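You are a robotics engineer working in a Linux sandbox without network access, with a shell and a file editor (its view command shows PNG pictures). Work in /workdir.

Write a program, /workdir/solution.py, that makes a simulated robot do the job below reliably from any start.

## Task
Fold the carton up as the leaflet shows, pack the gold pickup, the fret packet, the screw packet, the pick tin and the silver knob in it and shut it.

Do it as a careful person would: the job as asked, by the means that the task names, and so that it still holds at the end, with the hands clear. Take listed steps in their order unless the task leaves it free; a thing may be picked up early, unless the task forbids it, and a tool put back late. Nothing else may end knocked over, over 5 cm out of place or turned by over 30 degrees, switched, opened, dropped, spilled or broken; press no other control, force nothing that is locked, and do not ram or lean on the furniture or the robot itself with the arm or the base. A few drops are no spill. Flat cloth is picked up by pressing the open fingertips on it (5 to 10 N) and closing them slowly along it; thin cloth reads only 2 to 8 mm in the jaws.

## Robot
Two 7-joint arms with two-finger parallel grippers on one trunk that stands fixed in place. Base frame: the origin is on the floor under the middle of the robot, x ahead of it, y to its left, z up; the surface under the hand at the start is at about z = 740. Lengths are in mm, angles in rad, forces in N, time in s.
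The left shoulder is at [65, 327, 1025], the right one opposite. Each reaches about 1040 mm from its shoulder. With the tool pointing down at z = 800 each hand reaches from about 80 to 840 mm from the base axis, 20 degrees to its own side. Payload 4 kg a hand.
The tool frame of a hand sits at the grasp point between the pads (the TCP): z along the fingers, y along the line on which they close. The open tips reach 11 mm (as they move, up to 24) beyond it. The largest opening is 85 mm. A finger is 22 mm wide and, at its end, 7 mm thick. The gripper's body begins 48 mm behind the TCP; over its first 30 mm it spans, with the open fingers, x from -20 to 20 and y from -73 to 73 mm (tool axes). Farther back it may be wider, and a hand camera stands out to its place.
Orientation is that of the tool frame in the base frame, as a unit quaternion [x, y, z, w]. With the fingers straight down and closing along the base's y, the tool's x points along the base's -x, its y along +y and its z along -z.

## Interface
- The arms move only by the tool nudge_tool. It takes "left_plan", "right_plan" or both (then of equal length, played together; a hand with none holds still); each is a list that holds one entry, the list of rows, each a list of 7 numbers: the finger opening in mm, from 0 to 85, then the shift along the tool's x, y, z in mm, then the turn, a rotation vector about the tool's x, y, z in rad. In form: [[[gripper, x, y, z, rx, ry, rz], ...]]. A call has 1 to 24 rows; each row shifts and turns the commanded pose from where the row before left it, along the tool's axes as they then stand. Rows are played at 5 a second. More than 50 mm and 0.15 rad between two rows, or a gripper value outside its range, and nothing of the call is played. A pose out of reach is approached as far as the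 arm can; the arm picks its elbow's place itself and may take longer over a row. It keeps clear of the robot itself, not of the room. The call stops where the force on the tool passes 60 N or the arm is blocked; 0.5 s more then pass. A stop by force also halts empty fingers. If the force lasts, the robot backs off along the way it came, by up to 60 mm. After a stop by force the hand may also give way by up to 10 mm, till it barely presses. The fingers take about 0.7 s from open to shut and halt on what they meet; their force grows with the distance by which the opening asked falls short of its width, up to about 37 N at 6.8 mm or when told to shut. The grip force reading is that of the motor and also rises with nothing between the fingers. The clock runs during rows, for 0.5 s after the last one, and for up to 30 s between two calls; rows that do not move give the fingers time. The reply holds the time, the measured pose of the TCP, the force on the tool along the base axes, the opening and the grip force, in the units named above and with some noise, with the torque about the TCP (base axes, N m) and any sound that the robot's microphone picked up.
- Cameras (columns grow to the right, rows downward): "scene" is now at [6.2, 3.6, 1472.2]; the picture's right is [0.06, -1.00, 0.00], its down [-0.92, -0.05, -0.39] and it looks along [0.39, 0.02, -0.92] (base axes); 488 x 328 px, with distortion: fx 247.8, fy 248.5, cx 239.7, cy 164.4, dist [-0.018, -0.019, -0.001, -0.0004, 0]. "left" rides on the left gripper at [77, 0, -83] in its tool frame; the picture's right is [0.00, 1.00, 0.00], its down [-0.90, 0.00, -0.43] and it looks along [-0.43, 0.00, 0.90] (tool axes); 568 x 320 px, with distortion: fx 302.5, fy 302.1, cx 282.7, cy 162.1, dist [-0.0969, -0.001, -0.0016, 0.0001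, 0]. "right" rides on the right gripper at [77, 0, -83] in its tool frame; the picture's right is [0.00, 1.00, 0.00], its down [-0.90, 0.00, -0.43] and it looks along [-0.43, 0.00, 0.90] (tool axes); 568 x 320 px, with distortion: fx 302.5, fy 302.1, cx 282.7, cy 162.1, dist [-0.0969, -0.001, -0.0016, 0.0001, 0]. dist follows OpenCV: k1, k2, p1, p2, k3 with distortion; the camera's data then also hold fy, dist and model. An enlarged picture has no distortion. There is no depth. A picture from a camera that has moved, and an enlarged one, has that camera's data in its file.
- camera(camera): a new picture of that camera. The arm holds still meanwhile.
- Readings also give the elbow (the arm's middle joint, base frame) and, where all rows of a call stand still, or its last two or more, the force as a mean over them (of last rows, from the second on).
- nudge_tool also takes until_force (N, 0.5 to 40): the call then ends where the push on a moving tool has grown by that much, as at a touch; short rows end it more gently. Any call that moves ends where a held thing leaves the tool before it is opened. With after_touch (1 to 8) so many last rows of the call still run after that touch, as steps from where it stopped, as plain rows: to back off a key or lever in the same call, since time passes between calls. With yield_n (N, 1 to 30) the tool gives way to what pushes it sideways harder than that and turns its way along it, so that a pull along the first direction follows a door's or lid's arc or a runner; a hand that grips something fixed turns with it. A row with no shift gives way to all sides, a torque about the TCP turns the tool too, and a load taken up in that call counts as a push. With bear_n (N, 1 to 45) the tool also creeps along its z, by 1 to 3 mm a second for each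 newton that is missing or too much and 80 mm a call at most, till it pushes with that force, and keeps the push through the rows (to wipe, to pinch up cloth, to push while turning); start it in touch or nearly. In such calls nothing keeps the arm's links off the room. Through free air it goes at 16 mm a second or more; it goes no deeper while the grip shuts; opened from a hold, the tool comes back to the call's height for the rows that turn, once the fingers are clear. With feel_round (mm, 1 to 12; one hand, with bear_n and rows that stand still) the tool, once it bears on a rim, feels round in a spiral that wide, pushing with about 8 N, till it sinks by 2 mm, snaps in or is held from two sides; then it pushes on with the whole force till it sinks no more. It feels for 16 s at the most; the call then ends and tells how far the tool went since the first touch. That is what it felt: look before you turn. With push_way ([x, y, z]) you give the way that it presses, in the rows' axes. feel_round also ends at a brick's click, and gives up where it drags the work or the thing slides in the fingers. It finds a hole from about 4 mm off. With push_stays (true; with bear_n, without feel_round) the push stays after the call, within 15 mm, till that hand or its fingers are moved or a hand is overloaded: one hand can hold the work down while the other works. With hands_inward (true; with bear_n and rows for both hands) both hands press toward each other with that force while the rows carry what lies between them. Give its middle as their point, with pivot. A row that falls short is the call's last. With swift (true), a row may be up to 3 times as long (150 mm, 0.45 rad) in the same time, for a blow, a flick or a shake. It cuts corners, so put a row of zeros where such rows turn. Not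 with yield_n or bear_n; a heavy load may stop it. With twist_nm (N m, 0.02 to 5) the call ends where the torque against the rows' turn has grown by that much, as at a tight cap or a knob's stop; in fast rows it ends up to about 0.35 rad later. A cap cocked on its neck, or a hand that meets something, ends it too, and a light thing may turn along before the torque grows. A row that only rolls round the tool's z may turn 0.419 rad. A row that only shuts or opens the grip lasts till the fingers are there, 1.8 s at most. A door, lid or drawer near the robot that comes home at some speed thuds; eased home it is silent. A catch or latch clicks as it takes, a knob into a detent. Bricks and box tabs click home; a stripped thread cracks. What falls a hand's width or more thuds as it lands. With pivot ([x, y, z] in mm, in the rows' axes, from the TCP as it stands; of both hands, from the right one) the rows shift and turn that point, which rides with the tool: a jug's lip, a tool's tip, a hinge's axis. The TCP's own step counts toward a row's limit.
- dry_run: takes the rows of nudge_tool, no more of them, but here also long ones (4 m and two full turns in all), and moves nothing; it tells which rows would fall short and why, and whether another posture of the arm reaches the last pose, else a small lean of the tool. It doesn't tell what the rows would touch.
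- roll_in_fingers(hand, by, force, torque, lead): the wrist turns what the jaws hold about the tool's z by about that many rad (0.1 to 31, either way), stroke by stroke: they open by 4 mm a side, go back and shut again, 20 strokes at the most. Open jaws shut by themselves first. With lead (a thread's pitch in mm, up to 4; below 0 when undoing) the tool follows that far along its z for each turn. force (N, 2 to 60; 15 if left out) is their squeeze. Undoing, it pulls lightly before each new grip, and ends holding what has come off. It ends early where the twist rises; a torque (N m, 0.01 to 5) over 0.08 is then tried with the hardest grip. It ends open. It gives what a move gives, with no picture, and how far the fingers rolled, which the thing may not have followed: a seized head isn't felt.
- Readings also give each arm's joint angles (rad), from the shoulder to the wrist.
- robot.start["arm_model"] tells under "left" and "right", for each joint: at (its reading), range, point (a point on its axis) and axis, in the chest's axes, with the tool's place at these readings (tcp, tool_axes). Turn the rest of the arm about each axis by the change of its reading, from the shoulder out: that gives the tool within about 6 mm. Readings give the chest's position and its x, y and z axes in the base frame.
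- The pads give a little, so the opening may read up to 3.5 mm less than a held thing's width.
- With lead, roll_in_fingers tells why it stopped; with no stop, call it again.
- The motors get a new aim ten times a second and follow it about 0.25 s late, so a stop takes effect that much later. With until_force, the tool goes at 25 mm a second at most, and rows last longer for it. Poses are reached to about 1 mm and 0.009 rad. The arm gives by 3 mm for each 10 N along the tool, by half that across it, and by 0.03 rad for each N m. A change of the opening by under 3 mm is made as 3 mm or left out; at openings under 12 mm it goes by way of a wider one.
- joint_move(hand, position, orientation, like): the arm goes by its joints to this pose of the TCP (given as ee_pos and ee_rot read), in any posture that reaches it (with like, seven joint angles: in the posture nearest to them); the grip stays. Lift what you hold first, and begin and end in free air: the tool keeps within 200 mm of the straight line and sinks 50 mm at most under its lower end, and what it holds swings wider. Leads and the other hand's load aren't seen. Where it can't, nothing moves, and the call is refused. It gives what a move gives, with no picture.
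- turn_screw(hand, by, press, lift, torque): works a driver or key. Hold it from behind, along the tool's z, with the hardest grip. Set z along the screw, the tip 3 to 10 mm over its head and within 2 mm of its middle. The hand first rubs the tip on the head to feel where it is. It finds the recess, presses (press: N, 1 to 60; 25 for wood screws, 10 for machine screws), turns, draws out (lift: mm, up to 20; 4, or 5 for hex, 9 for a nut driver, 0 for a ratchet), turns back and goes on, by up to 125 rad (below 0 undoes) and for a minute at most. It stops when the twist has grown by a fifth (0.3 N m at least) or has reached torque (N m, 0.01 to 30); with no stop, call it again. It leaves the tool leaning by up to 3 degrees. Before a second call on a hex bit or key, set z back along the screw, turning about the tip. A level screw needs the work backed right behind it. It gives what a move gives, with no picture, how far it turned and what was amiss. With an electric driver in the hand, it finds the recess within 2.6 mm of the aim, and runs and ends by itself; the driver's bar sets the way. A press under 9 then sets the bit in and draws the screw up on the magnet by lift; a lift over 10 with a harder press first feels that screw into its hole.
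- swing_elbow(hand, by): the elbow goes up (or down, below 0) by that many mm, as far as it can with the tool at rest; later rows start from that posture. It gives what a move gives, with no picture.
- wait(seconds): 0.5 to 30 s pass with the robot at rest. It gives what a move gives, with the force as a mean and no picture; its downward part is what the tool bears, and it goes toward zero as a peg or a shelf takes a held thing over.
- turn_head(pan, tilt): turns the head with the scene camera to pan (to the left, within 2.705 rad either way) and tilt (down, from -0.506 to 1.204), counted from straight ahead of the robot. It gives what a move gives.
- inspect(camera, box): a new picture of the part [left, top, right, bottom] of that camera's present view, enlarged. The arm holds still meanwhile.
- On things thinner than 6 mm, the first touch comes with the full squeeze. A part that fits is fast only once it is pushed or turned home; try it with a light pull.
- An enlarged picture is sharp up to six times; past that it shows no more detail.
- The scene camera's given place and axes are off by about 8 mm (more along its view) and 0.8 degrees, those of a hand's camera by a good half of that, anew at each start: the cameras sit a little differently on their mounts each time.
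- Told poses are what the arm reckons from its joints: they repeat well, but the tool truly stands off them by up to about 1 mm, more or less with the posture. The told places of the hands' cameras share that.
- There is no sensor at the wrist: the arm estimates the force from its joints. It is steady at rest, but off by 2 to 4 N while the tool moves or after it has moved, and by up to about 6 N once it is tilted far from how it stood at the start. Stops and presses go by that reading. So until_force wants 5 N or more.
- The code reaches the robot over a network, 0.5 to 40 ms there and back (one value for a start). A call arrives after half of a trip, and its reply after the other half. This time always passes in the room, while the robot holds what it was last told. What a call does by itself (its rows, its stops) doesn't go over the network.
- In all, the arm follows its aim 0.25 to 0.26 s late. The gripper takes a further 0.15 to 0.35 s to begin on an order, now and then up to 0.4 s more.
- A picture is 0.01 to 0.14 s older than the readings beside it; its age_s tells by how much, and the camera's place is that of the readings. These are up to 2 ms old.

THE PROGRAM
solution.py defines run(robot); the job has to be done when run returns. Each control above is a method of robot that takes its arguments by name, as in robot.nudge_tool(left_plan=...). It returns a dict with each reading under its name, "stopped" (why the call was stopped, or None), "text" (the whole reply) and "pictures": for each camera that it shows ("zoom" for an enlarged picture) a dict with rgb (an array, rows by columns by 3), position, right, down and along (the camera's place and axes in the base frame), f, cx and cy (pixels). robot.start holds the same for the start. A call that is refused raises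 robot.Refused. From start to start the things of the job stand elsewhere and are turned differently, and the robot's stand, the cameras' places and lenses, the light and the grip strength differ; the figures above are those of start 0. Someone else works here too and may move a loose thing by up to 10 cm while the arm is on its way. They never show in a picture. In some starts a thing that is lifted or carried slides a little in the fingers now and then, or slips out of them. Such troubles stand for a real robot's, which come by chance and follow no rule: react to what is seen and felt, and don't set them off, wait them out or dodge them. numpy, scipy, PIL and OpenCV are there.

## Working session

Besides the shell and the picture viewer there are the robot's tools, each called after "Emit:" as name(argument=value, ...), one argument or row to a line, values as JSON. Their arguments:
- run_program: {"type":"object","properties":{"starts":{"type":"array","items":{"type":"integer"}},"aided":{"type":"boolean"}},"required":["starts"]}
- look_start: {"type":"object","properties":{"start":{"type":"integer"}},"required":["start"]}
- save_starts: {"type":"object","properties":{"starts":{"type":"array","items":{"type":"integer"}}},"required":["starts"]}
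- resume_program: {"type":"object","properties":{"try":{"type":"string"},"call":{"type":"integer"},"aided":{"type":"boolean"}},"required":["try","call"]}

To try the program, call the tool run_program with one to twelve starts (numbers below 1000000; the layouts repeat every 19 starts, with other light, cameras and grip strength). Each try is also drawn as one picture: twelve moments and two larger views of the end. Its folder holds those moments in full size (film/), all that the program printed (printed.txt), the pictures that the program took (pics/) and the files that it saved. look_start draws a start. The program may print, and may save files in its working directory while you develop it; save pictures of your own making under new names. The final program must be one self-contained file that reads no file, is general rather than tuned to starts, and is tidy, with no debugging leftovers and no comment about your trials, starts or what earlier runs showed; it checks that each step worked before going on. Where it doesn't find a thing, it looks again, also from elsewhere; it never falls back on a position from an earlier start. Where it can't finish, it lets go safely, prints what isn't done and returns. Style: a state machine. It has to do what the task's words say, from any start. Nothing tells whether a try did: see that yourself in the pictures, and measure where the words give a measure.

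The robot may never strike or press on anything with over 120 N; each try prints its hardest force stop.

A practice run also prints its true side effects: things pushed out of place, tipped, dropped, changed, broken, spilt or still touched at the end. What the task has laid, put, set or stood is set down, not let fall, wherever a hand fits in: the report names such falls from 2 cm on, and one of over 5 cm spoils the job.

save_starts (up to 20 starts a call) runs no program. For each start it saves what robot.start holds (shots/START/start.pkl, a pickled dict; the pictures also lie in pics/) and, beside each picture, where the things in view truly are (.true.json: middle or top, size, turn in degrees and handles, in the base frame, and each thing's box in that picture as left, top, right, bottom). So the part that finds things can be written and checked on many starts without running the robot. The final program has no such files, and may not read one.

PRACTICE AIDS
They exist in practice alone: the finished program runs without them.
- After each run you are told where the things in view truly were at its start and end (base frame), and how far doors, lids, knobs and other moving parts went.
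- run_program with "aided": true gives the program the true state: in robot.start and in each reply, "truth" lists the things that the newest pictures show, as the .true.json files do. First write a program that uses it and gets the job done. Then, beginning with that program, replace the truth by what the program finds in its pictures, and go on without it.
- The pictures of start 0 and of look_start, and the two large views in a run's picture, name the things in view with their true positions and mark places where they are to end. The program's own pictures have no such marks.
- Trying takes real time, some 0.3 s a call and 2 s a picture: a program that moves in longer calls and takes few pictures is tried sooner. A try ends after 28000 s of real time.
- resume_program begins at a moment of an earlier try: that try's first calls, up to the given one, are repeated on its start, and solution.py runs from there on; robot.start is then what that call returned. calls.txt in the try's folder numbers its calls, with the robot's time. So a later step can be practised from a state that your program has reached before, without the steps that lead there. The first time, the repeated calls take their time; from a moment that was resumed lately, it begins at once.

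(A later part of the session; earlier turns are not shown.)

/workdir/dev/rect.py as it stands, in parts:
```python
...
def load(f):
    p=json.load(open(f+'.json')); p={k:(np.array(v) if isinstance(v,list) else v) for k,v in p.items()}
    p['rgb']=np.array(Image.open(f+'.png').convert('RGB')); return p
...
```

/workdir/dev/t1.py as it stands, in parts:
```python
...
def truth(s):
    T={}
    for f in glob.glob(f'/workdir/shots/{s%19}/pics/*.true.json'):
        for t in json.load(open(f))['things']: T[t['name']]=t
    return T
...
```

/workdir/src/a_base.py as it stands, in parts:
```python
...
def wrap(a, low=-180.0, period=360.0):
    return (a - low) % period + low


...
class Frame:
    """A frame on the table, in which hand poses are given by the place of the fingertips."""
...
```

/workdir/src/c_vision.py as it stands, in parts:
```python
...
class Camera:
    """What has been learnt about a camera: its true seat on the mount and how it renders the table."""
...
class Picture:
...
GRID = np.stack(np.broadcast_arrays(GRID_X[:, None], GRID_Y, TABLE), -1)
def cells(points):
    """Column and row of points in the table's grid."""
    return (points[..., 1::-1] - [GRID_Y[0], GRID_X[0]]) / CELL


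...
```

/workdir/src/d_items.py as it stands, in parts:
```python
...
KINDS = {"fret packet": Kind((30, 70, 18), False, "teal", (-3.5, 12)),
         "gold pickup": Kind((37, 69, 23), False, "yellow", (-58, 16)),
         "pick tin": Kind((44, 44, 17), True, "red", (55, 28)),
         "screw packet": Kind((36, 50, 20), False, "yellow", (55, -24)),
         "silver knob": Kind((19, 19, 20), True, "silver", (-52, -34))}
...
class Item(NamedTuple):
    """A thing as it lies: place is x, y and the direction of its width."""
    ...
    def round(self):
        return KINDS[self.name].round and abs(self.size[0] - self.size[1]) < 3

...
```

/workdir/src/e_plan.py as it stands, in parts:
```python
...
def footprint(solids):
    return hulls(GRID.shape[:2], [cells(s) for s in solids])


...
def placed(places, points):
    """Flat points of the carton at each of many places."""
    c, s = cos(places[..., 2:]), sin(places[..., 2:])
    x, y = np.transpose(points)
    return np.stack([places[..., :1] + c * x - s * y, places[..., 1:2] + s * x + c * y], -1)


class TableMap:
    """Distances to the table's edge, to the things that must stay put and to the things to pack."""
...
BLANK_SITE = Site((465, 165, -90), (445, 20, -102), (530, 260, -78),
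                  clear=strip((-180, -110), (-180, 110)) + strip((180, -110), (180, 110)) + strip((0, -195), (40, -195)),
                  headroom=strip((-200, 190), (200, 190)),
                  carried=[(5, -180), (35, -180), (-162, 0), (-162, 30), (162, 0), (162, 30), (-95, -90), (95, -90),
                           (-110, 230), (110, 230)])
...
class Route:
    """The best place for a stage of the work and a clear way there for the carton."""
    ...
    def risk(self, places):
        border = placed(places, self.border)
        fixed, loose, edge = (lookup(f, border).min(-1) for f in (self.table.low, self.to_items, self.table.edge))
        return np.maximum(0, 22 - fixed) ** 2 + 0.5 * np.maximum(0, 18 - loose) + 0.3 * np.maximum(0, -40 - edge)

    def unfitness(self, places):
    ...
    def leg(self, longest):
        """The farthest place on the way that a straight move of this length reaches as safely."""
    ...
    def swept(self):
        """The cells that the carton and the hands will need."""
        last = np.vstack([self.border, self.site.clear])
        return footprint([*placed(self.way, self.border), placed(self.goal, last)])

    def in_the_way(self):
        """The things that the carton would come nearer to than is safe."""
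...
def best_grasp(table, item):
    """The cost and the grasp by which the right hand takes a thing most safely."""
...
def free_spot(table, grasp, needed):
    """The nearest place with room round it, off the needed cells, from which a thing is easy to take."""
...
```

```bash
cd /workdir; sed -n 310,355p src/g_job.py; cat dev/mock.py dev/clear.py dev/kin.py dev/t1.py dev/t3.py dev/rect.py dev/mont.py
```

```text
        own = np.array(KINDS[item.name].slot, float)
        half = np.array(item.size[:2]) / 2
        limit = [74, 51] - half
        spots = np.mgrid[-limit[0] - 5:limit[0] + 6:2, 2 - limit[1]:limit[1] + 1:2].reshape(2, -1).T
        spots = np.vstack([own, spots])
        cost = np.linalg.norm(spots - own, axis=1)
        for other in self.packed.values():
            corners = self.frame.local(other.solid())[:, :2]
            for span, weight in ((half + 1, 3.0), ([half[0] + 15, TIP_HALF_WIDTH], 2.0)):
                overlap = np.minimum(spots + span, corners.max(0)) - np.maximum(spots - span, corners.min(0))
                cost += weight * np.clip(overlap, 0, None).prod(1)
        return self.frame.point([*spots[cost.argmin()], 0])

    def look_in_box(self):
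        """Notes what the hand's camera sees in the box."""
        pose = self.frame.pose([0, -25, 150], gap=85)
        now = self.arms.aim["right"]
        side = [] if self.in_box(now.p) else [self.frame.pose([220, -25, 220], gap=85)]
        self.arms.move("right", side + [pose])
        return self.sight(self.eyes.shoot("right"), self.in_box, 0.35)

    # -- the states

    def survey(self):
        for hand in HANDS:
            self.arms.jump(hand, self.far_pose(hand))
        self.locate()
        self.frame = Frame(*self.frame.place[:2], wrap(self.frame.place[2], -270))
        return self.place_blank

    def place_blank(self):
        return self.calibrate if self.bring(BLANK_SITE, self.drag_blank, 90) else self.place_blank

    def calibrate(self):
        """The blank serves as a target: first for the right hand's camera, then for the scene camera."""
        self.attempt("calibrating the cameras", 4)
        self.locate()
        before, pictures = self.frame.place, []
        for x, y, roll in ((0, -70, 0), (-50, 30, -90), (40, 110, -180)):
            pose = self.frame.pose([x, y, 215], roll=roll, gap=85)
            while pose.stretch("right") > MOST_STRETCH - 10:
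                pose = pose.shifted(5 * unit([*(SHOULDER["right"] - pose.p)[:2], 0]))
            self.arms.move("right", [pose, pose])
            pictures.append(self.eyes.shoot("right"))
        self.park()
        scene = self.locate()
"""kinematic stand-in for the robot: checks reach, hand-hand clearance and row limits"""
import sys, pickle, numpy as np
sys.path.insert(0,'/workdir/dev')
import kin, clear as K
from scipy.spatial import cKDTree
from scipy.spatial.transform import Rotation as Rot
import traceback
class Refused(Exception): pass
class Mock:
    Refused=Refused
    def __init__(s, carton, poses=None, angles=None, limit=14, start=14):
        S=pickle.load(open(f'/workdir/shots/{start}/start.pkl','rb')); s.S=S
        import json,glob; s.things=[t for t in json.load(open(glob.glob(f'/workdir/shots/{start}/pics/*scene.true.json')[0]))['things'] if 'carton' not in t['name']]
        s.t=0; s.n=0; s.carton=carton; s.limit=limit
        s.pose={h:(np.array(S[h+'_ee_pos'],float),Rot.from_quat(S[h+'_ee_rot']).as_matrix(),85.) for h in('left','right')}
        if poses: s.pose.update(poses)
        s.q={h:kin.ik(h,*s.pose[h][:2],it=200)[0] for h in s.pose}
        s.start=dict(S); s.start.update(s.reply())
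    def reply(s):
        r={'t':s.t,'stopped':None,'text':'','pictures':{}}
        for h,(p,R,g) in s.pose.items():
            r.update({h+'_ee_pos':list(p),h+'_ee_rot':list(Rot.from_matrix(R).as_quat()),h+'_gripper_width':g,h+'_ft_force':[0,0,0],h+'_grip_force':0,h+'_joint angles':list(s.q[h])})
        r['truth']=[{'name':'carton','centre':[*s.carton[:2],741],'yaw':s.carton[2]},{'name':'carton back wall','now':50,'pivot':[s.carton[0]-69.1*np.sin(np.radians(s.carton[2])),s.carton[1]+69.1*np.cos(np.radians(s.carton[2])),741]},{'name':'carton front wall','now':50,'pivot':[s.carton[0]+69.1*np.sin(np.radians(s.carton[2])),s.carton[1]-69.1*np.cos(np.radians(s.carton[2])),741]}]
        r['truth']+=s.things
        return r
    def where(s): return ' < '.join(f'{f.name}:{f.lineno}' for f in traceback.extract_stack()[::-1] if f.name not in('where','nudge_tool','call','go','do','<module>','joint_move'))[:70]
    def nudge_tool(s,left_plan=None,right_plan=None,**kw):
        s.n+=1; plans={h:p[0] for h,p in(('left',left_plan),('right',right_plan)) if p}
        n=len(next(iter(plans.values()))); assert n<=24 and all(len(p)==n for p in plans.values())
        worst=(1e9,0); msgs={}
        for i in range(n):
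            for h,rows in plans.items():
                g,*d=rows[i]; p,R,_=s.pose[h]; k=3 if kw.get('swift') else 1
                assert 0<=g<=85 and np.linalg.norm(d[:3])<=50*k and np.linalg.norm(d[3:])<=0.15*k+1e-9,(rows[i],s.where())
                s.pose[h]=(p+R@d[:3],R@Rot.from_rotvec(d[3:]).as_matrix(),g)
                q,e,a,pt=kin.ik(h,*s.pose[h][:2],s.q[h],it=12)
                if e>1 or a>0.5: q,e,a,pt=kin.ik(h,*s.pose[h][:2],q,it=60)
                s.q[h]=q
                if e>1.5 or a>1: msgs[h]=f'{h} REACH row {i+1} {e:.0f}mm {a:.0f}deg q={np.degrees(q).round()}'
                w=s.pose[h][0]-s.pose[h][1][:,2]*309
                if np.hypot(*w[:2])<200: msgs[h+'t']=f'{h} TRUNK row {i+1} wrist {w.round()}'
                z=K.pts(s.pose[h])[-len(K.BODY):,2].min()
                if z<752: msgs[h+'z']=f'{h} LOW body row {i+1} {z:.0f}'
            if np.linalg.norm(s.pose['left'][0]-s.pose['right'][0])<420:
                worst=min(worst,(K.hands(s.pose['left'],s.pose['right']),i+1))
        if worst[0]<s.limit: msgs['h']=f'HANDS {worst[0]:.0f}mm row {worst[1]}/{n}'
        if msgs: print(f'!! call {s.n} [{s.where()}]',*msgs.values())
        s.t+=n*0.2+0.5
        return s.reply()
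    def camera(s,camera):
        s.n+=1; r=s.reply(); r['pictures']={camera:s.S['pictures'][camera]}; return r
    def inspect(s,camera,box): s.n+=1; return s.reply()
    def wait(s,seconds): s.n+=1; s.t+=seconds; return s.reply()
    def turn_head(s,pan,tilt): s.n+=1; return s.reply()
    def joint_move(s,hand,position,orientation,like=None):
        s.n+=1; s.t+=3; s.pose[hand]=(np.array(position,float),Rot.from_quat(orientation).as_matrix(),s.pose[hand][2])
        s.q[hand]=kin.ik(hand,*s.pose[hand][:2],like,it=200)[0]; return s.reply()
if __name__=='__main__':
    import io, contextlib
    ns={}; exec(compile(open('/workdir/solution.py').read(),'solution.py','exec'),ns)
    c=[float(a) for a in sys.argv[1:4]]; C=ns['Frame'](*c)
    m=Mock(c,{'left':C.pose([-220,100,170]),'right':C.pose([220,100,170])},limit=float(sys.argv[4]) if len(sys.argv)>4 else 14)
    ns['print']=lambda *a,**k:None
    ns['run'](m); print('t',m.t,'calls',m.n)
import numpy as np, cv2
from scipy.spatial import cKDTree
from scipy.spatial.transform import Rotation as Rot
def reach(g): return float(np.interp(g,[0,20,40,60,85],[24.4,24.7,23.0,19.4,11.2]))
def box(x0,x1,y0,y1,z0,z1,s=5):
    a=[np.linspace(u,v,max(2,int((v-u)/s)+1)) for u,v in((x0,x1),(y0,y1),(z0,z1))]
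    G=np.stack(np.meshgrid(*a,indexing='ij'),-1); m=np.ones(G.shape[:3],bool); m[1:-1,1:-1,1:-1]=False
    return G[m]
def cyl(r,z0,z1,s=8):
    t,z=np.meshgrid(np.linspace(0,2*np.pi,int(2*np.pi*r/s)),np.arange(z0,z1+1,s)); return np.c_[r*np.cos(t).ravel(),r*np.sin(t).ravel(),z.ravel()]
BODY=np.vstack([box(-20,20,-20,20,-83,-50),box(-30,30,-42,42,-105,-75),cyl(37.5,-150,-105),box(-56,-33,-20,20,-123,-85),box(62,97,-18,18,-117,-84),box(33,78,-50,50,-170,-137,8),cyl(46,-330,-150,12)])
_c={}
def grip(g):
    g=round(g)
    if g not in _c:
        t=reach(g); h=g/2
        f=[box(-11,11,h,h+5.3,t-6,t,3),box(-11,11,h,h+12.5,t-39,t-6,4)]
        pl=np.array([[h+12.5,t-39],[h+27,t-50],[62+11*g/85,-65+(t-24.4)*0.3],[42,-83]])
        for a,b in zip(pl[:-1],pl[1:]):
            for u in np.linspace(0,1,10):
                y,z=a+(b-a)*u; w=13 if z>-35 else 20
                f.append(np.array([[x,y,z] for x in np.linspace(-w,w,7)]))
        for u in np.linspace(0,1,8):
            y,z=np.array([h+6,t-39])*(1-u)+np.array([13,-55])*u; f.append(np.array([[x,y,z] for x in np.linspace(-19,19,7)]))
        f=np.vstack(f); _c[g]=np.vstack([f,f*[1,-1,1],BODY])
    return _c[g]
def pts(pose): p,R,g=pose; return grip(g)@R.T+p
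def mir(P): return [(-x,y) for x,y in P]
EARF=[(104.5,-65.8),(147,-65.8),(147,-104),(138,-125),(104.5,-125)]; EARB=[(104.5,65.8),(147,65.8),(147,100),(137.5,120),(104.5,120)]
SIDE=[(101.5,-65.8),(149.3,-65.8),(149.3,65.8),(101.5,65.8)]
WING=[(97.2,122.3),(105,124),(112,129),(121,138),(129,151),(136.3,165),(136.3,222.5),(97.2,238)]
def band(w0,y0,w1,y1): return [(-w0,y0),(w0,y0),(w1,y1),(-w1,y1)]
PAN={'B':(None,(0,0),(1,0),band(101.5,-69.1,101.5,69.1)),
 'RS':('B',(101.5,0),(1,0),SIDE),'LS':('B',(-101.5,0),(-1,0),mir(SIDE)),
 'RFE':('RS',(0,-65.8),(0,-1),EARF),'RBE':('RS',(0,65.8),(0,1),EARB),'LFE':('LS',(0,-65.8),(0,-1),mir(EARF)),'LBE':('LS',(0,65.8),(0,1),mir(EARB)),
 'FW':('B',(0,-69.1),(0,-1),band(103,-69.1,103,-116.1)),'WT':('FW',(0,-116.1),(0,-1),band(100,-116.1,100,-123)),'IW':('WT',(0,-123),(0,-1),band(99.5,-123,96.5,-167.3)),
 'BW':('B',(0,69.1),(0,1),band(101.5,69.1,101.5,116.1)),'L':('BW',(0,116.1),(0,1),band(97.2,116.1,97.2,244.3)),'LF':('L',(0,244.3),(0,1),band(93,244.3,81,283.5)),
 'RLW':('L',(97.2,0),(1,0),WING),'LLW':('L',(-97.2,0),(-1,0),mir(WING))}
def place(ang):
    T={}
    for n,(par,h,u,_) in PAN.items():
        if par is None: T[n]=(np.eye(3),np.zeros(3)); continue
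        Rp,tp=T[par]; h=np.array([*h,1.4]); R=Rot.from_rotvec(np.cross([*u,0],[0,0,1])*np.radians(ang.get(n,0))).as_matrix()
        T[n]=(Rp@R,Rp@(h-R@h)+tp)
    return T
def pdist(P,n,T):
    R,t=T[n]; Q=(P-t)@R; poly=np.array(PAN[n][3],float)
    if np.cross(np.r_[poly[1]-poly[0],0],np.r_[poly[2]-poly[1],0])[2]<0: poly=poly[::-1]
    d=np.full(len(Q),1e9); ins=np.ones(len(Q),bool)
    for a,b in zip(poly,np.roll(poly,-1,0)):
        e=b-a; w=Q[:,:2]-a; s=np.clip(w@e/(e@e),0,1); d=np.minimum(d,np.linalg.norm(w-s[:,None]*e,axis=1)); ins&=e[0]*w[:,1]-e[1]*w[:,0]>=0
    d[ins]=0
    return np.hypot(d,np.maximum(abs(Q[:,2]-1.4)-1.4,0)).min()
def panels(pose,ang,skip=()):
    P=pts(pose); T=place(ang); return {n:pdist(P,n,T) for n in PAN if n not in skip}
def hands(a,b): return cKDTree(pts(a)).query(pts(b))[0].min()
def draw(poses,ang,f='/workdir/tmp/a.png',s=1.3):
    T=place(ang); ims=[]
    for i,j,lo,hi in((0,2,-20,300),(1,2,-20,300),(0,1,-200,320)):
        im=np.full((int(520*s),int(560*s),3),255,np.uint8); m=lambda P:np.c_[(P[:,i]+(280 if i==0 else 240))*s,(hi-P[:,j])*s].astype(np.int32)
        for pose,c in zip(poses,[(255,0,0),(0,0,255),(0,150,0)]*9):
            for u in m(pts(pose)): cv2.circle(im,tuple(map(int,u)),1,c,-1)
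        for n in PAN:
            R,t=T[n]; cv2.polylines(im,[m(np.c_[PAN[n][3],np.full(len(PAN[n][3]),1.4)]@R.T+t)],True,(0,0,0),1)
        ims.append(im)
    cv2.imwrite(f,np.hstack(ims))
import pickle, numpy as np
from scipy.spatial.transform import Rotation as Rot
S=pickle.load(open('/workdir/shots/14/start.pkl','rb'))
M=S['arm_model']; CH=np.array([0,0,1025.])
def fk(h,q):
    m=M[h]; R=np.eye(3); t=np.zeros(3); ax=[]; pt=[]
    for a,p,q0,qi in zip(m['axis'],m['point'],m['at'],q):
        a=np.array(a); p=np.array(p); ax.append(R@a); pt.append(R@p+t+CH)
        Ri=Rot.from_rotvec(a/np.linalg.norm(a)*(qi-q0)).as_matrix()
        t=R@(p-Ri@p)+t; R=R@Ri
    return R@np.array(m['tcp'])+t+CH, R@np.array(m['tool_axes']).T, np.array(ax), np.array(pt)
LIM=np.array(M['left']['range'])
Q0=np.array([-0.3,0.5,-0.8,1.5,0.35,1.3,2.55])
def ik(h,p,R,q=None,it=80,mid=0.02):
    q=np.array(Q0 if q is None else q,float)
    for _ in range(it):
        P,Q,ax,pt=fk(h,q)
        e=np.r_[(p-P)/300,Rot.from_matrix(R@Q.T).as_rotvec()]
        J=np.vstack([np.cross(ax,P-pt).T/300,ax.T])
        Ji=J.T@np.linalg.inv(J@J.T+1e-3*np.eye(6))
        u=(q-LIM.mean(1))/(LIM[:,1]-LIM[:,0])*2
        n=-mid*np.sign(u)*np.clip(abs(u)-0.85,0,1)*20
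        d=Ji@e+(np.eye(7)-Ji@J)@n
        d*=min(1,0.3/max(abs(d).max(),1e-9))
        q=np.clip(q+d,LIM[:,0],LIM[:,1])
    P,Q,ax,pt=fk(h,q)
    return q,np.linalg.norm(p-P),np.degrees(Rot.from_matrix(R@Q.T).magnitude()),pt
if __name__=='__main__':
    np.set_printoptions(precision=0,suppress=True,linewidth=200)
    D=np.diag([-1.,1,-1])
    for h,p in (('left',[450,300,790]),('left',[730,180,770]),('left',[260,180,770]),('left',[450,150,790]),('right',[450,0,790]),('right',[260,180,770]),('right',[650,30,770]),('right',[500,-200,770])):
        for sg in (1,-1):
            q=None; out=[]
            for a in range(0,361,10):
                q,e,r,pt=ik(h,np.array(p,float),Rot.from_euler('z',sg*a,degrees=True).as_matrix()@D,q,it=30)
                if a==0: q00=q; el=pt[3]
                if e>1 or r>0.5: break
            print(h,p,'roll to',sg*(a-10),np.degrees(q00),el,np.degrees(q))
import sys,glob,json,time; sys.path.insert(0,'/workdir/dev')
exec(''.join(open(f'/workdir/src/{n}.py').read() for n in ('a_base','b_carton','c_vision')))
np.set_printoptions(precision=1,suppress=True,linewidth=200)
from rect import load
def truth(s):
    T={}
    for f in glob.glob(f'/workdir/shots/{s%19}/pics/*.true.json'):
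        for t in json.load(open(f))['things']: T[t['name']]=t
    return T
if __name__=='__main__':
  for s in (19,22,23,31,32,35):
    P=[p[:-4] for p in sorted(glob.glob(f'/workdir/runs/037_start{s}/pics/*.png')) if '/000_' not in p]
    T=truth(s); c=T['carton']; tp=np.array([*c['centre'][:2],c['yaw']])
    S=Camera([6,0.7]); H=Camera([4,0.4])
    full=Picture(load(P[0]),S); z=Picture(load(P[1]),S)
    t0=time.time(); pl,sc=search_carton(full,{},(450,150),np.arange(-180,180,5.)); t1=time.time()
    pl2,n=fit_outline([z],pl,{}); t2=time.time()
    hs=[Picture(load(p),H) for p in P[4:7]]
    pl3,n3=fit_outline(hs,pl2,{},spans=(25,12)); pl3,n3=fit_outline(hs,pl3,{},free_mount=True,spans=(12,5,3,3))
    z0=pl2-pl3
    _,n4=fit_outline([z],pl3,{},free_place=False,free_mount=True,spans=(25,12,5,3))
    print(s,S.green.round(2)*10,H.green.round(2)*10,f'{sc:.2f}',pl-tp,pl2-tp,n,'hand',pl3-tp,n3,H.mount,'scene',S.mount,n4,f'{t1-t0:.1f} {t2-t1:.1f} {time.time()-t2:.1f}')
import sys; sys.path.insert(0,'/workdir/dev')
from t1 import *
exec(open('/workdir/src/d_items.py').read().replace("    found = {}\n","    found = {}; globals()['FITS']=fits\n"))
import pickle
CAL=pickle.load(open('/workdir/tmp/cal.pkl','rb'))
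def err(f,t):
    y=t['yaw']+(90 if t['size'][0]>t['size'][1] else 0)
    return np.r_[f.place[:2]-t['centre'][:2],0 if f.round else wrap(f.place[2]-y,-90,180)]
for s in (19,22,23,31,32,35):
    P=[p[:-4] for p in sorted(glob.glob(f'/workdir/runs/037_start{s}/pics/*.png')) if '/000_' not in p]
    T=truth(s); S=Camera([6,0.7]); H=Camera([4,0.4]); pl,S.mount,S.green,H.mount,H.green=CAL[s]
    cov=lambda p:p.cover([Frame(*pl).point(x) for x in slabs({})])
    def rep(n,found):
        bad=[x.match for x in FITS if x.name==n and all(np.linalg.norm(x.place[:2]-T[k]['centre'][:2])>15 for k in KINDS)]
        return f"{n[:4]} "+(f"{found[n].match:.2f} {err(found[n],T[n])}"+('TIP' if found[n].size!=KINDS[n].size else '') if n in found else "-")+(f" /{max(bad):.2f}" if bad and max(bad)>0 else "")
    for f in P[1:3]:
        p=Picture(load(f),S); t0=time.time(); found=find_items(p,cov(p),lambda q:200<q[0]<1000 and abs(q[1])<600,0.2)
        print(s,'S',' | '.join(rep(n,found) for n in KINDS),f'{time.time()-t0:.1f}s')
    out=[]
    for f,n in zip(P[7:],["gold pickup", "fret packet", "screw packet", "pick tin", "silver knob"]):
        p=Picture(load(f),H); out.append(rep(n,find_items(p,cov(p),lambda q:np.linalg.norm(q[:2]-T[n]['centre'][:2])<120,0.2)))
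    print(s,'H',' | '.join(out))
import json,numpy as np,cv2
from PIL import Image
def load(f):
    p=json.load(open(f+'.json')); p={k:(np.array(v) if isinstance(v,list) else v) for k,v in p.items()}
    p['rgb']=np.array(Image.open(f+'.png').convert('RGB')); return p
def project(p,P):
    d=P-p['position']; z=d@p['along']; x=d@p['right']/z; y=d@p['down']/z
    if 'dist' in p:
        k1,k2,p1,p2,k3=p['dist']; r=x*x+y*y; k=1+r*(k1+r*(k2+r*k3))
        x,y=x*k+2*p1*x*y+p2*(r+2*x*x),y*k+p1*(r+2*y*y)+2*p2*x*y
        x=np.where(r>2,1e3,x)
    return np.stack([p['cx']+p['f']*x,p['cy']+p.get('fy',p['f'])*y],-1)
def rect(p,c,yaw,x0,x1,y0,y1,s=3,z=743):
    X,Y=np.meshgrid(np.arange(x0,x1,1/s),np.arange(y1,y0,-1/s)); a=np.radians(yaw)
    P=np.stack([c[0]+X*np.cos(a)-Y*np.sin(a),c[1]+X*np.sin(a)+Y*np.cos(a),0*X+z],-1)
    uv=project(p,P).astype(np.float32)
    return cv2.remap(p['rgb'],uv[...,0],uv[...,1],cv2.INTER_CUBIC)
def grid(im,x0,x1,y0,y1,s,st=20):
    im=im.copy(); o=im.copy()
    for x in range(int(np.ceil(x0/st))*st,x1,st):
        u=int((x-x0)*s); cv2.line(o,(u,0),(u,im.shape[0]),(0,0,255),1); cv2.putText(im,str(x),(u+1,10),0,0.35,(255,255,255)); cv2.putText(o,str(x),(u+1,10),0,0.35,(255,255,255))
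    for y in range(int(np.ceil(y0/st))*st,y1,st):
        v=int((y1-y)*s); cv2.line(o,(0,v),(im.shape[1],v),(0,0,255),1); cv2.putText(im,str(y),(0,v-1),0,0.35,(255,255,255)); cv2.putText(o,str(y),(0,v-1),0,0.35,(255,255,255))
    return cv2.addWeighted(im,0.7,o,0.3,0)
import sys,glob
from PIL import Image, ImageDraw
def mont(fs,out,cols=3,scale=1.0):
    ims=[Image.open(f).convert('RGB') for f in fs]
    ims=[i.resize((int(i.width*scale),int(i.height*scale)),Image.LANCZOS) if scale!=1 else i for i in ims]
    w=max(i.width for i in ims); h=max(i.height for i in ims)
    W=Image.new('RGB',(w*min(cols,len(ims)),h*((len(ims)+cols-1)//cols)))
    for k,(im,f) in enumerate(zip(ims,fs)):
        ImageDraw.Draw(im).text((3,3),f.split('/')[-1][:-4],fill=(255,255,0))
        W.paste(im,(k%cols*w,k//cols*h))
    W.save(out)
if __name__=='__main__':
    run=sys.argv[1]
    d=sorted(glob.glob('/workdir/runs/*'))[-1] if run=='last' else sorted(glob.glob(f'/workdir/runs/{run}*'))[-1]
    pats=sys.argv[2].split(',')
    fs=sorted(set(f for p in pats for f in glob.glob(f'{d}/pics/{p}.png')))
    cols=int(sys.argv[3]) if len(sys.argv)>3 else 3
    sc=float(sys.argv[4]) if len(sys.argv)>4 else 1
    if len(sys.argv)>5:
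        a,b=sys.argv[5].split(':'); fs=fs[int(a) if a else None:int(b) if b else None]
    mont(fs,'/workdir/tmp/m.png',cols,sc); print(d,len(fs))
```

View /workdir/tmp/all1.png

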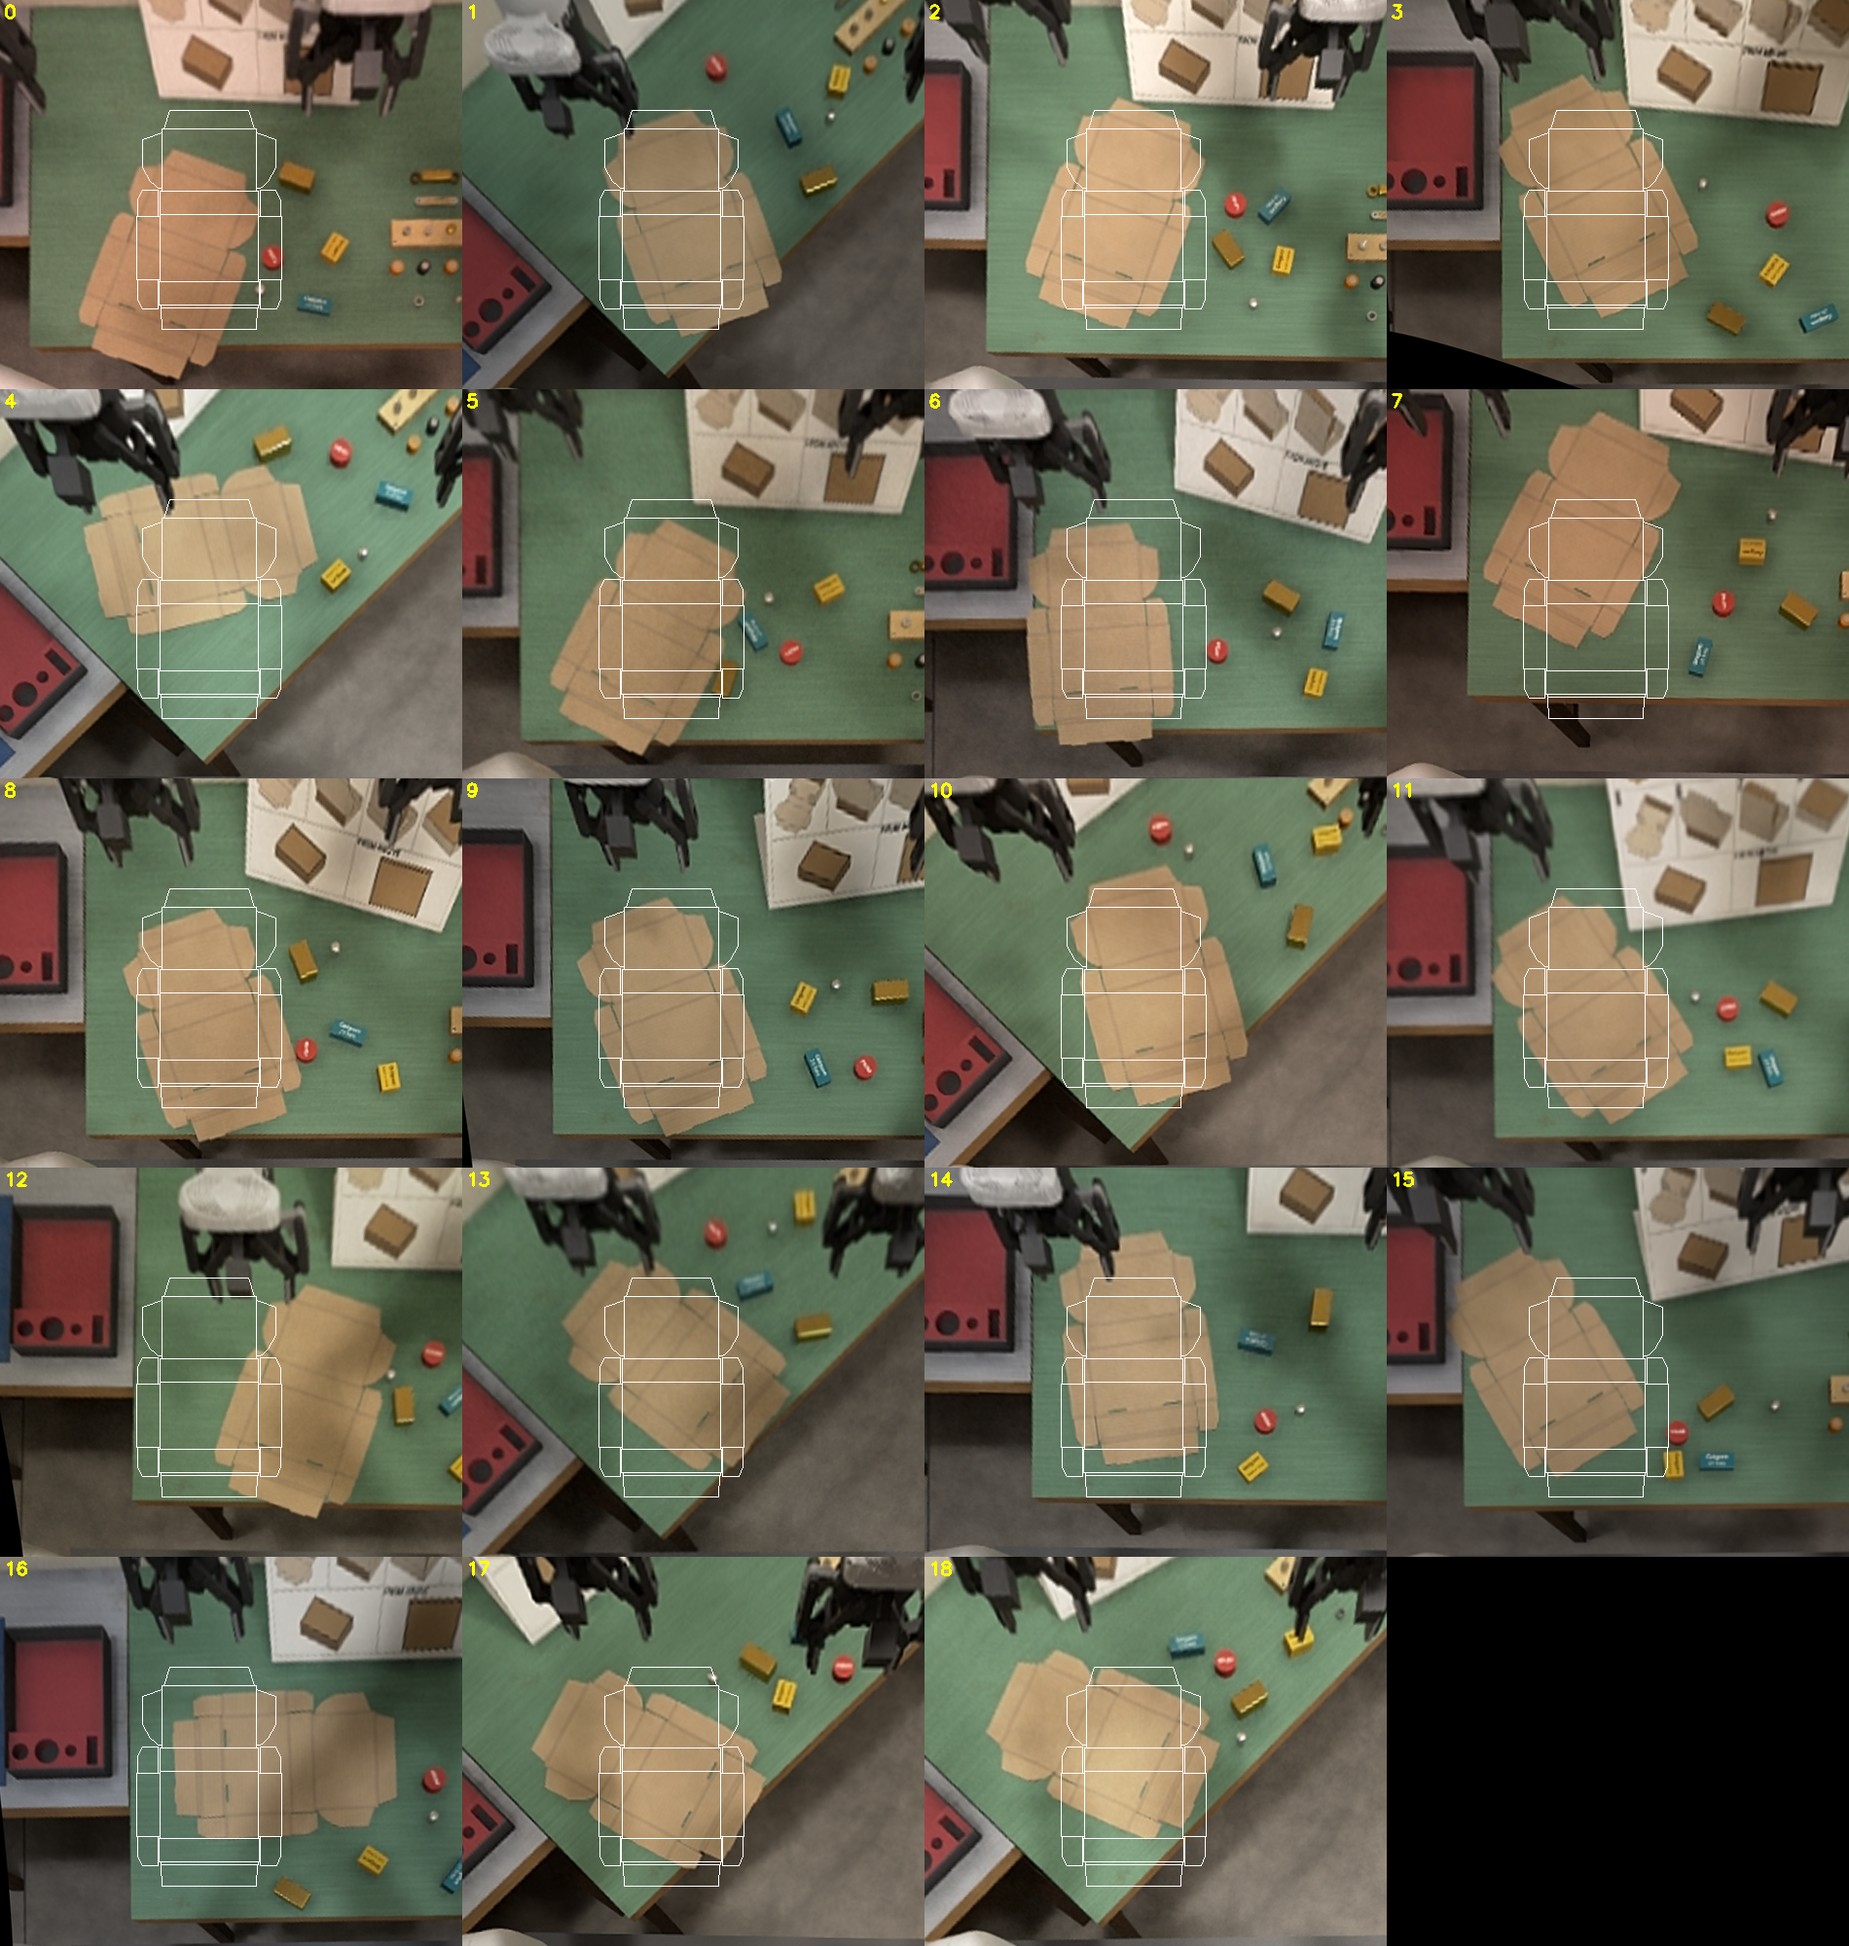

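```bash
cd /workdir; cat > dev/t6.py <<'EOF'
import sys; sys.path.insert(0,'/workdir/dev')
from t1 import *
exec(''.join(open(f'/workdir/src/{n}.py').read() for n in ('d_items','e_plan')))
import pickle
def true_items(T):
    out={}
    for n,k in KINDS.items():
        if n in T:
            t=T[n]; y=t['yaw']+(90 if t['size'][0]>t['size'][1] else 0)
            out[n]=Item(n,np.array([*t['centre'][:2],y]),k.size,1)
    return out
def show(table,route,extra=()):
    im=np.zeros((*GRID.shape[:2],3),np.uint8); im[table.edge>0]=(60,110,60); im[table.low==0]=(200,200,200); im[table.tall==0]=(255,255,255)
    im[route.swept()>0]//=2
    im[footprint(table.solids)>0]=(90,140,190)
    for f in table.to_item.values(): im[f==0]=(0,0,255)
    im=cv2.resize(im,None,fx=2,fy=2,interpolation=cv2.INTER_NEAREST)
    cv2.polylines(im,[(cells(placed(route.goal,route.border))*2).astype(np.int32)],True,(0,255,255))
    for p in extra: cv2.circle(im,tuple((cells(p)*2).astype(int)),5,(255,255,0),-1)
    return im[::-1,::-1][:, 40:560][20:470]
if __name__=='__main__':
  ims=[]
  for s in (19,22,23,31,32,35):
    P=[p[:-4] for p in sorted(glob.glob(f'/workdir/runs/037_start{s}/pics/*.png')) if '/000_' not in p]
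    T=truth(s); c=T['carton']; tp=np.array([*c['centre'][:2],wrap(c['yaw'],-270)])
    S=Camera([6,0.7]); full=Picture(load(P[0]),S)
    t0=time.time(); table=TableMap(full,Frame(*tp),{},true_items(T)); t1=time.time()
    r=Route(table,BLANK_SITE); t2=time.time(); blocking=r.in_the_way(); spots=[]
    print(s,tp,r.goal,len(r.way),f'unfit {r.unfitness(r.goal):.1f} risk {r.risk(r.way).max():.0f}',blocking,r.leg(90),f'{t1-t0:.1f} {t2-t1:.1f}')
    for n,it in table.items.items():
        t0=time.time(); cost,g=best_grasp(table,it); t1=time.time()
        sp=free_spot(table,g,r.swept()) if g and (n in blocking or not g.upright) else None
        if sp is not None: spots.append(sp)
        print('   ',n,it.place,f'{cost:.0f}',g and (round(g.yaw),g.lean,g.width,g.gap),sp,f'{t1-t0:.1f} {time.time()-t1:.1f}')
    ims.append(show(table,r,spots))
  cv2.imwrite('/workdir/tmp/a.png',np.vstack([np.hstack(ims[:3]),np.hstack(ims[3:])]))
EOF
python dev/t6.py
```

```text
19 [ 385.  260. -110.] [465. 260. -94.] 13 unfit 4.9 risk 65 [] [453.2 260.  -96.4] 0.1 0.6
    fret packet [343. -54. -11.] 1 (-191, (0, 0), 30, 56) None 0.0 0.0
    gold pickup [607. -20. 160.] 2 (-200, (0, 0), 37, 63) None 0.0 0.0
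    pick tin [ 441.   31. -151.] 0 (-105, (0, 0), 44, 70) None 0.0 0.0
    screw packet [458. -96. 238.] 0 (-122, (0, 0), 36, 62) None 0.0 0.0
    silver knob [373.  57. -70.] 0 (-105, (0, 0), 19, 45) None 0.0 0.0
22 [487. 126. -64.] [457. 166. -84.] 15 unfit 1.2 risk 57 [] [447. 166. -76.] 0.1 0.4
    fret packet [ 292. -292.  204.] 46 (-156, (0, 15), 30, 56) [ 292. -292.  740.] 0.0 0.0
    gold pickup [ 289. -108.  -29.] 2 (-209, (0, 0), 37, 63) None 0.0 0.0
    pick tin [ 497. -210.  114.] 0 (-105, (0, 0), 44, 70) None 0.0 0.0
    screw packet [ 385. -201.   55.] 0 (-125, (0, 0), 36, 62) None 0.0 0.0
    silver knob [556. -63. -17.] 0 (-105, (0, 0), 19, 45) None 0.0 0.0
23 [ 620.  238. -166.] [470. 168. -90.] 42 unfit 0.1 risk 9 [] [ 573.   216.1 -142.2] 0.2 1.2
    fret packet [ 737. -211.  -17.] 1 (-197, (0, 0), 30, 56) None 0.0 0.0
    gold pickup [837.  38.  25.] 107 (-245, (0, 30), 69, 85) [ 688. -112.  740.] 0.0 0.0
    pick tin [ 823. -101. -120.] 50 (-105, (0, -20), 44, 70) [ 688. -112.  740.] 0.0 0.0
    screw packet [570. -92. 225.] 0 (-135, (0, 0), 36, 62) None 0.0 0.0
    silver knob [ 619. -148.  -55.] 0 (-105, (0, 0), 19, 45) None 0.0 0.0
31 [ 421.   -4. -108.] [461. 156. -92.] 25 unfit 0.2 risk 5 [] [ 439.9   71.6 -100.4] 0.1 0.3
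    fret packet [ 477. -323.  224.] 0 (-136, (0, 0), 30, 56) None 0.0 0.0
    gold pickup [ 458. -215.   95.] 0 (-85, (0, 0), 37, 63) None 0.0 0.0
    pick tin [ 567. -275.   76.] 0 (-105, (0, 0), 44, 70) None 0.0 0.0
    screw packet [ 338. -339.  228.] 0 (-132, (0, 0), 36, 62) None 0.0 0.0
    silver knob [ 522. -189.   17.] 0 (-105, (0, 0), 19, 45) None 0.0 0.0
32 [514. 103. -39.] [464. 173. -87.] 25 unfit 0.3 risk 57 [] [486.4 141.7 -65.5] 0.2 0.4
    fret packet [696. -16.  19.] 36 (-161, (0, 5), 30, 56) [ 712. -244.  740.] 0.0 0.0
    gold pickup [ 610. -132.    9.] 1 (-171, (0, 0), 37, 63) None 0.0 0.0
    pick tin [799.  61.  49.] 70 (-105, (0, -40), 44, 70) [ 712. -232.  740.] 0.2 0.1
    screw packet [ 847. -117.  -86.] 108 (-86, (-8, -35), 36, 48) [ 712. -220.  740.] 0.2 0.0
    silver knob [810. -52.  28.] 50 (-105, (0, -20), 19, 45) [ 688. -112.  740.] 0.0 0.0
35 [ 528.   75. -178.] [468. 165. -90.] 42 unfit 0.0 risk 0 [] [ 491.5  116.1 -156.1] 0.1 0.6
    fret packet [ 293. -329.  234.] 40 (-126, (0, 10), 30, 56) [ 292. -328.  740.] 0.0 0.0
    gold pickup [260.   3. -32.] 2 (-212, (0, 0), 37, 63) None 0.0 0.0
    pick tin [ 484. -284.   23.] 0 (-105, (0, 0), 44, 70) None 0.0 0.0
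    screw packet [ 322. -158.  145.] 2 (-215, (0, 0), 36, 62) None 0.0 0.0
    silver knob [ 409. -280. -110.] 0 (-105, (0, 0), 19, 45) None 0.0 0.0
```

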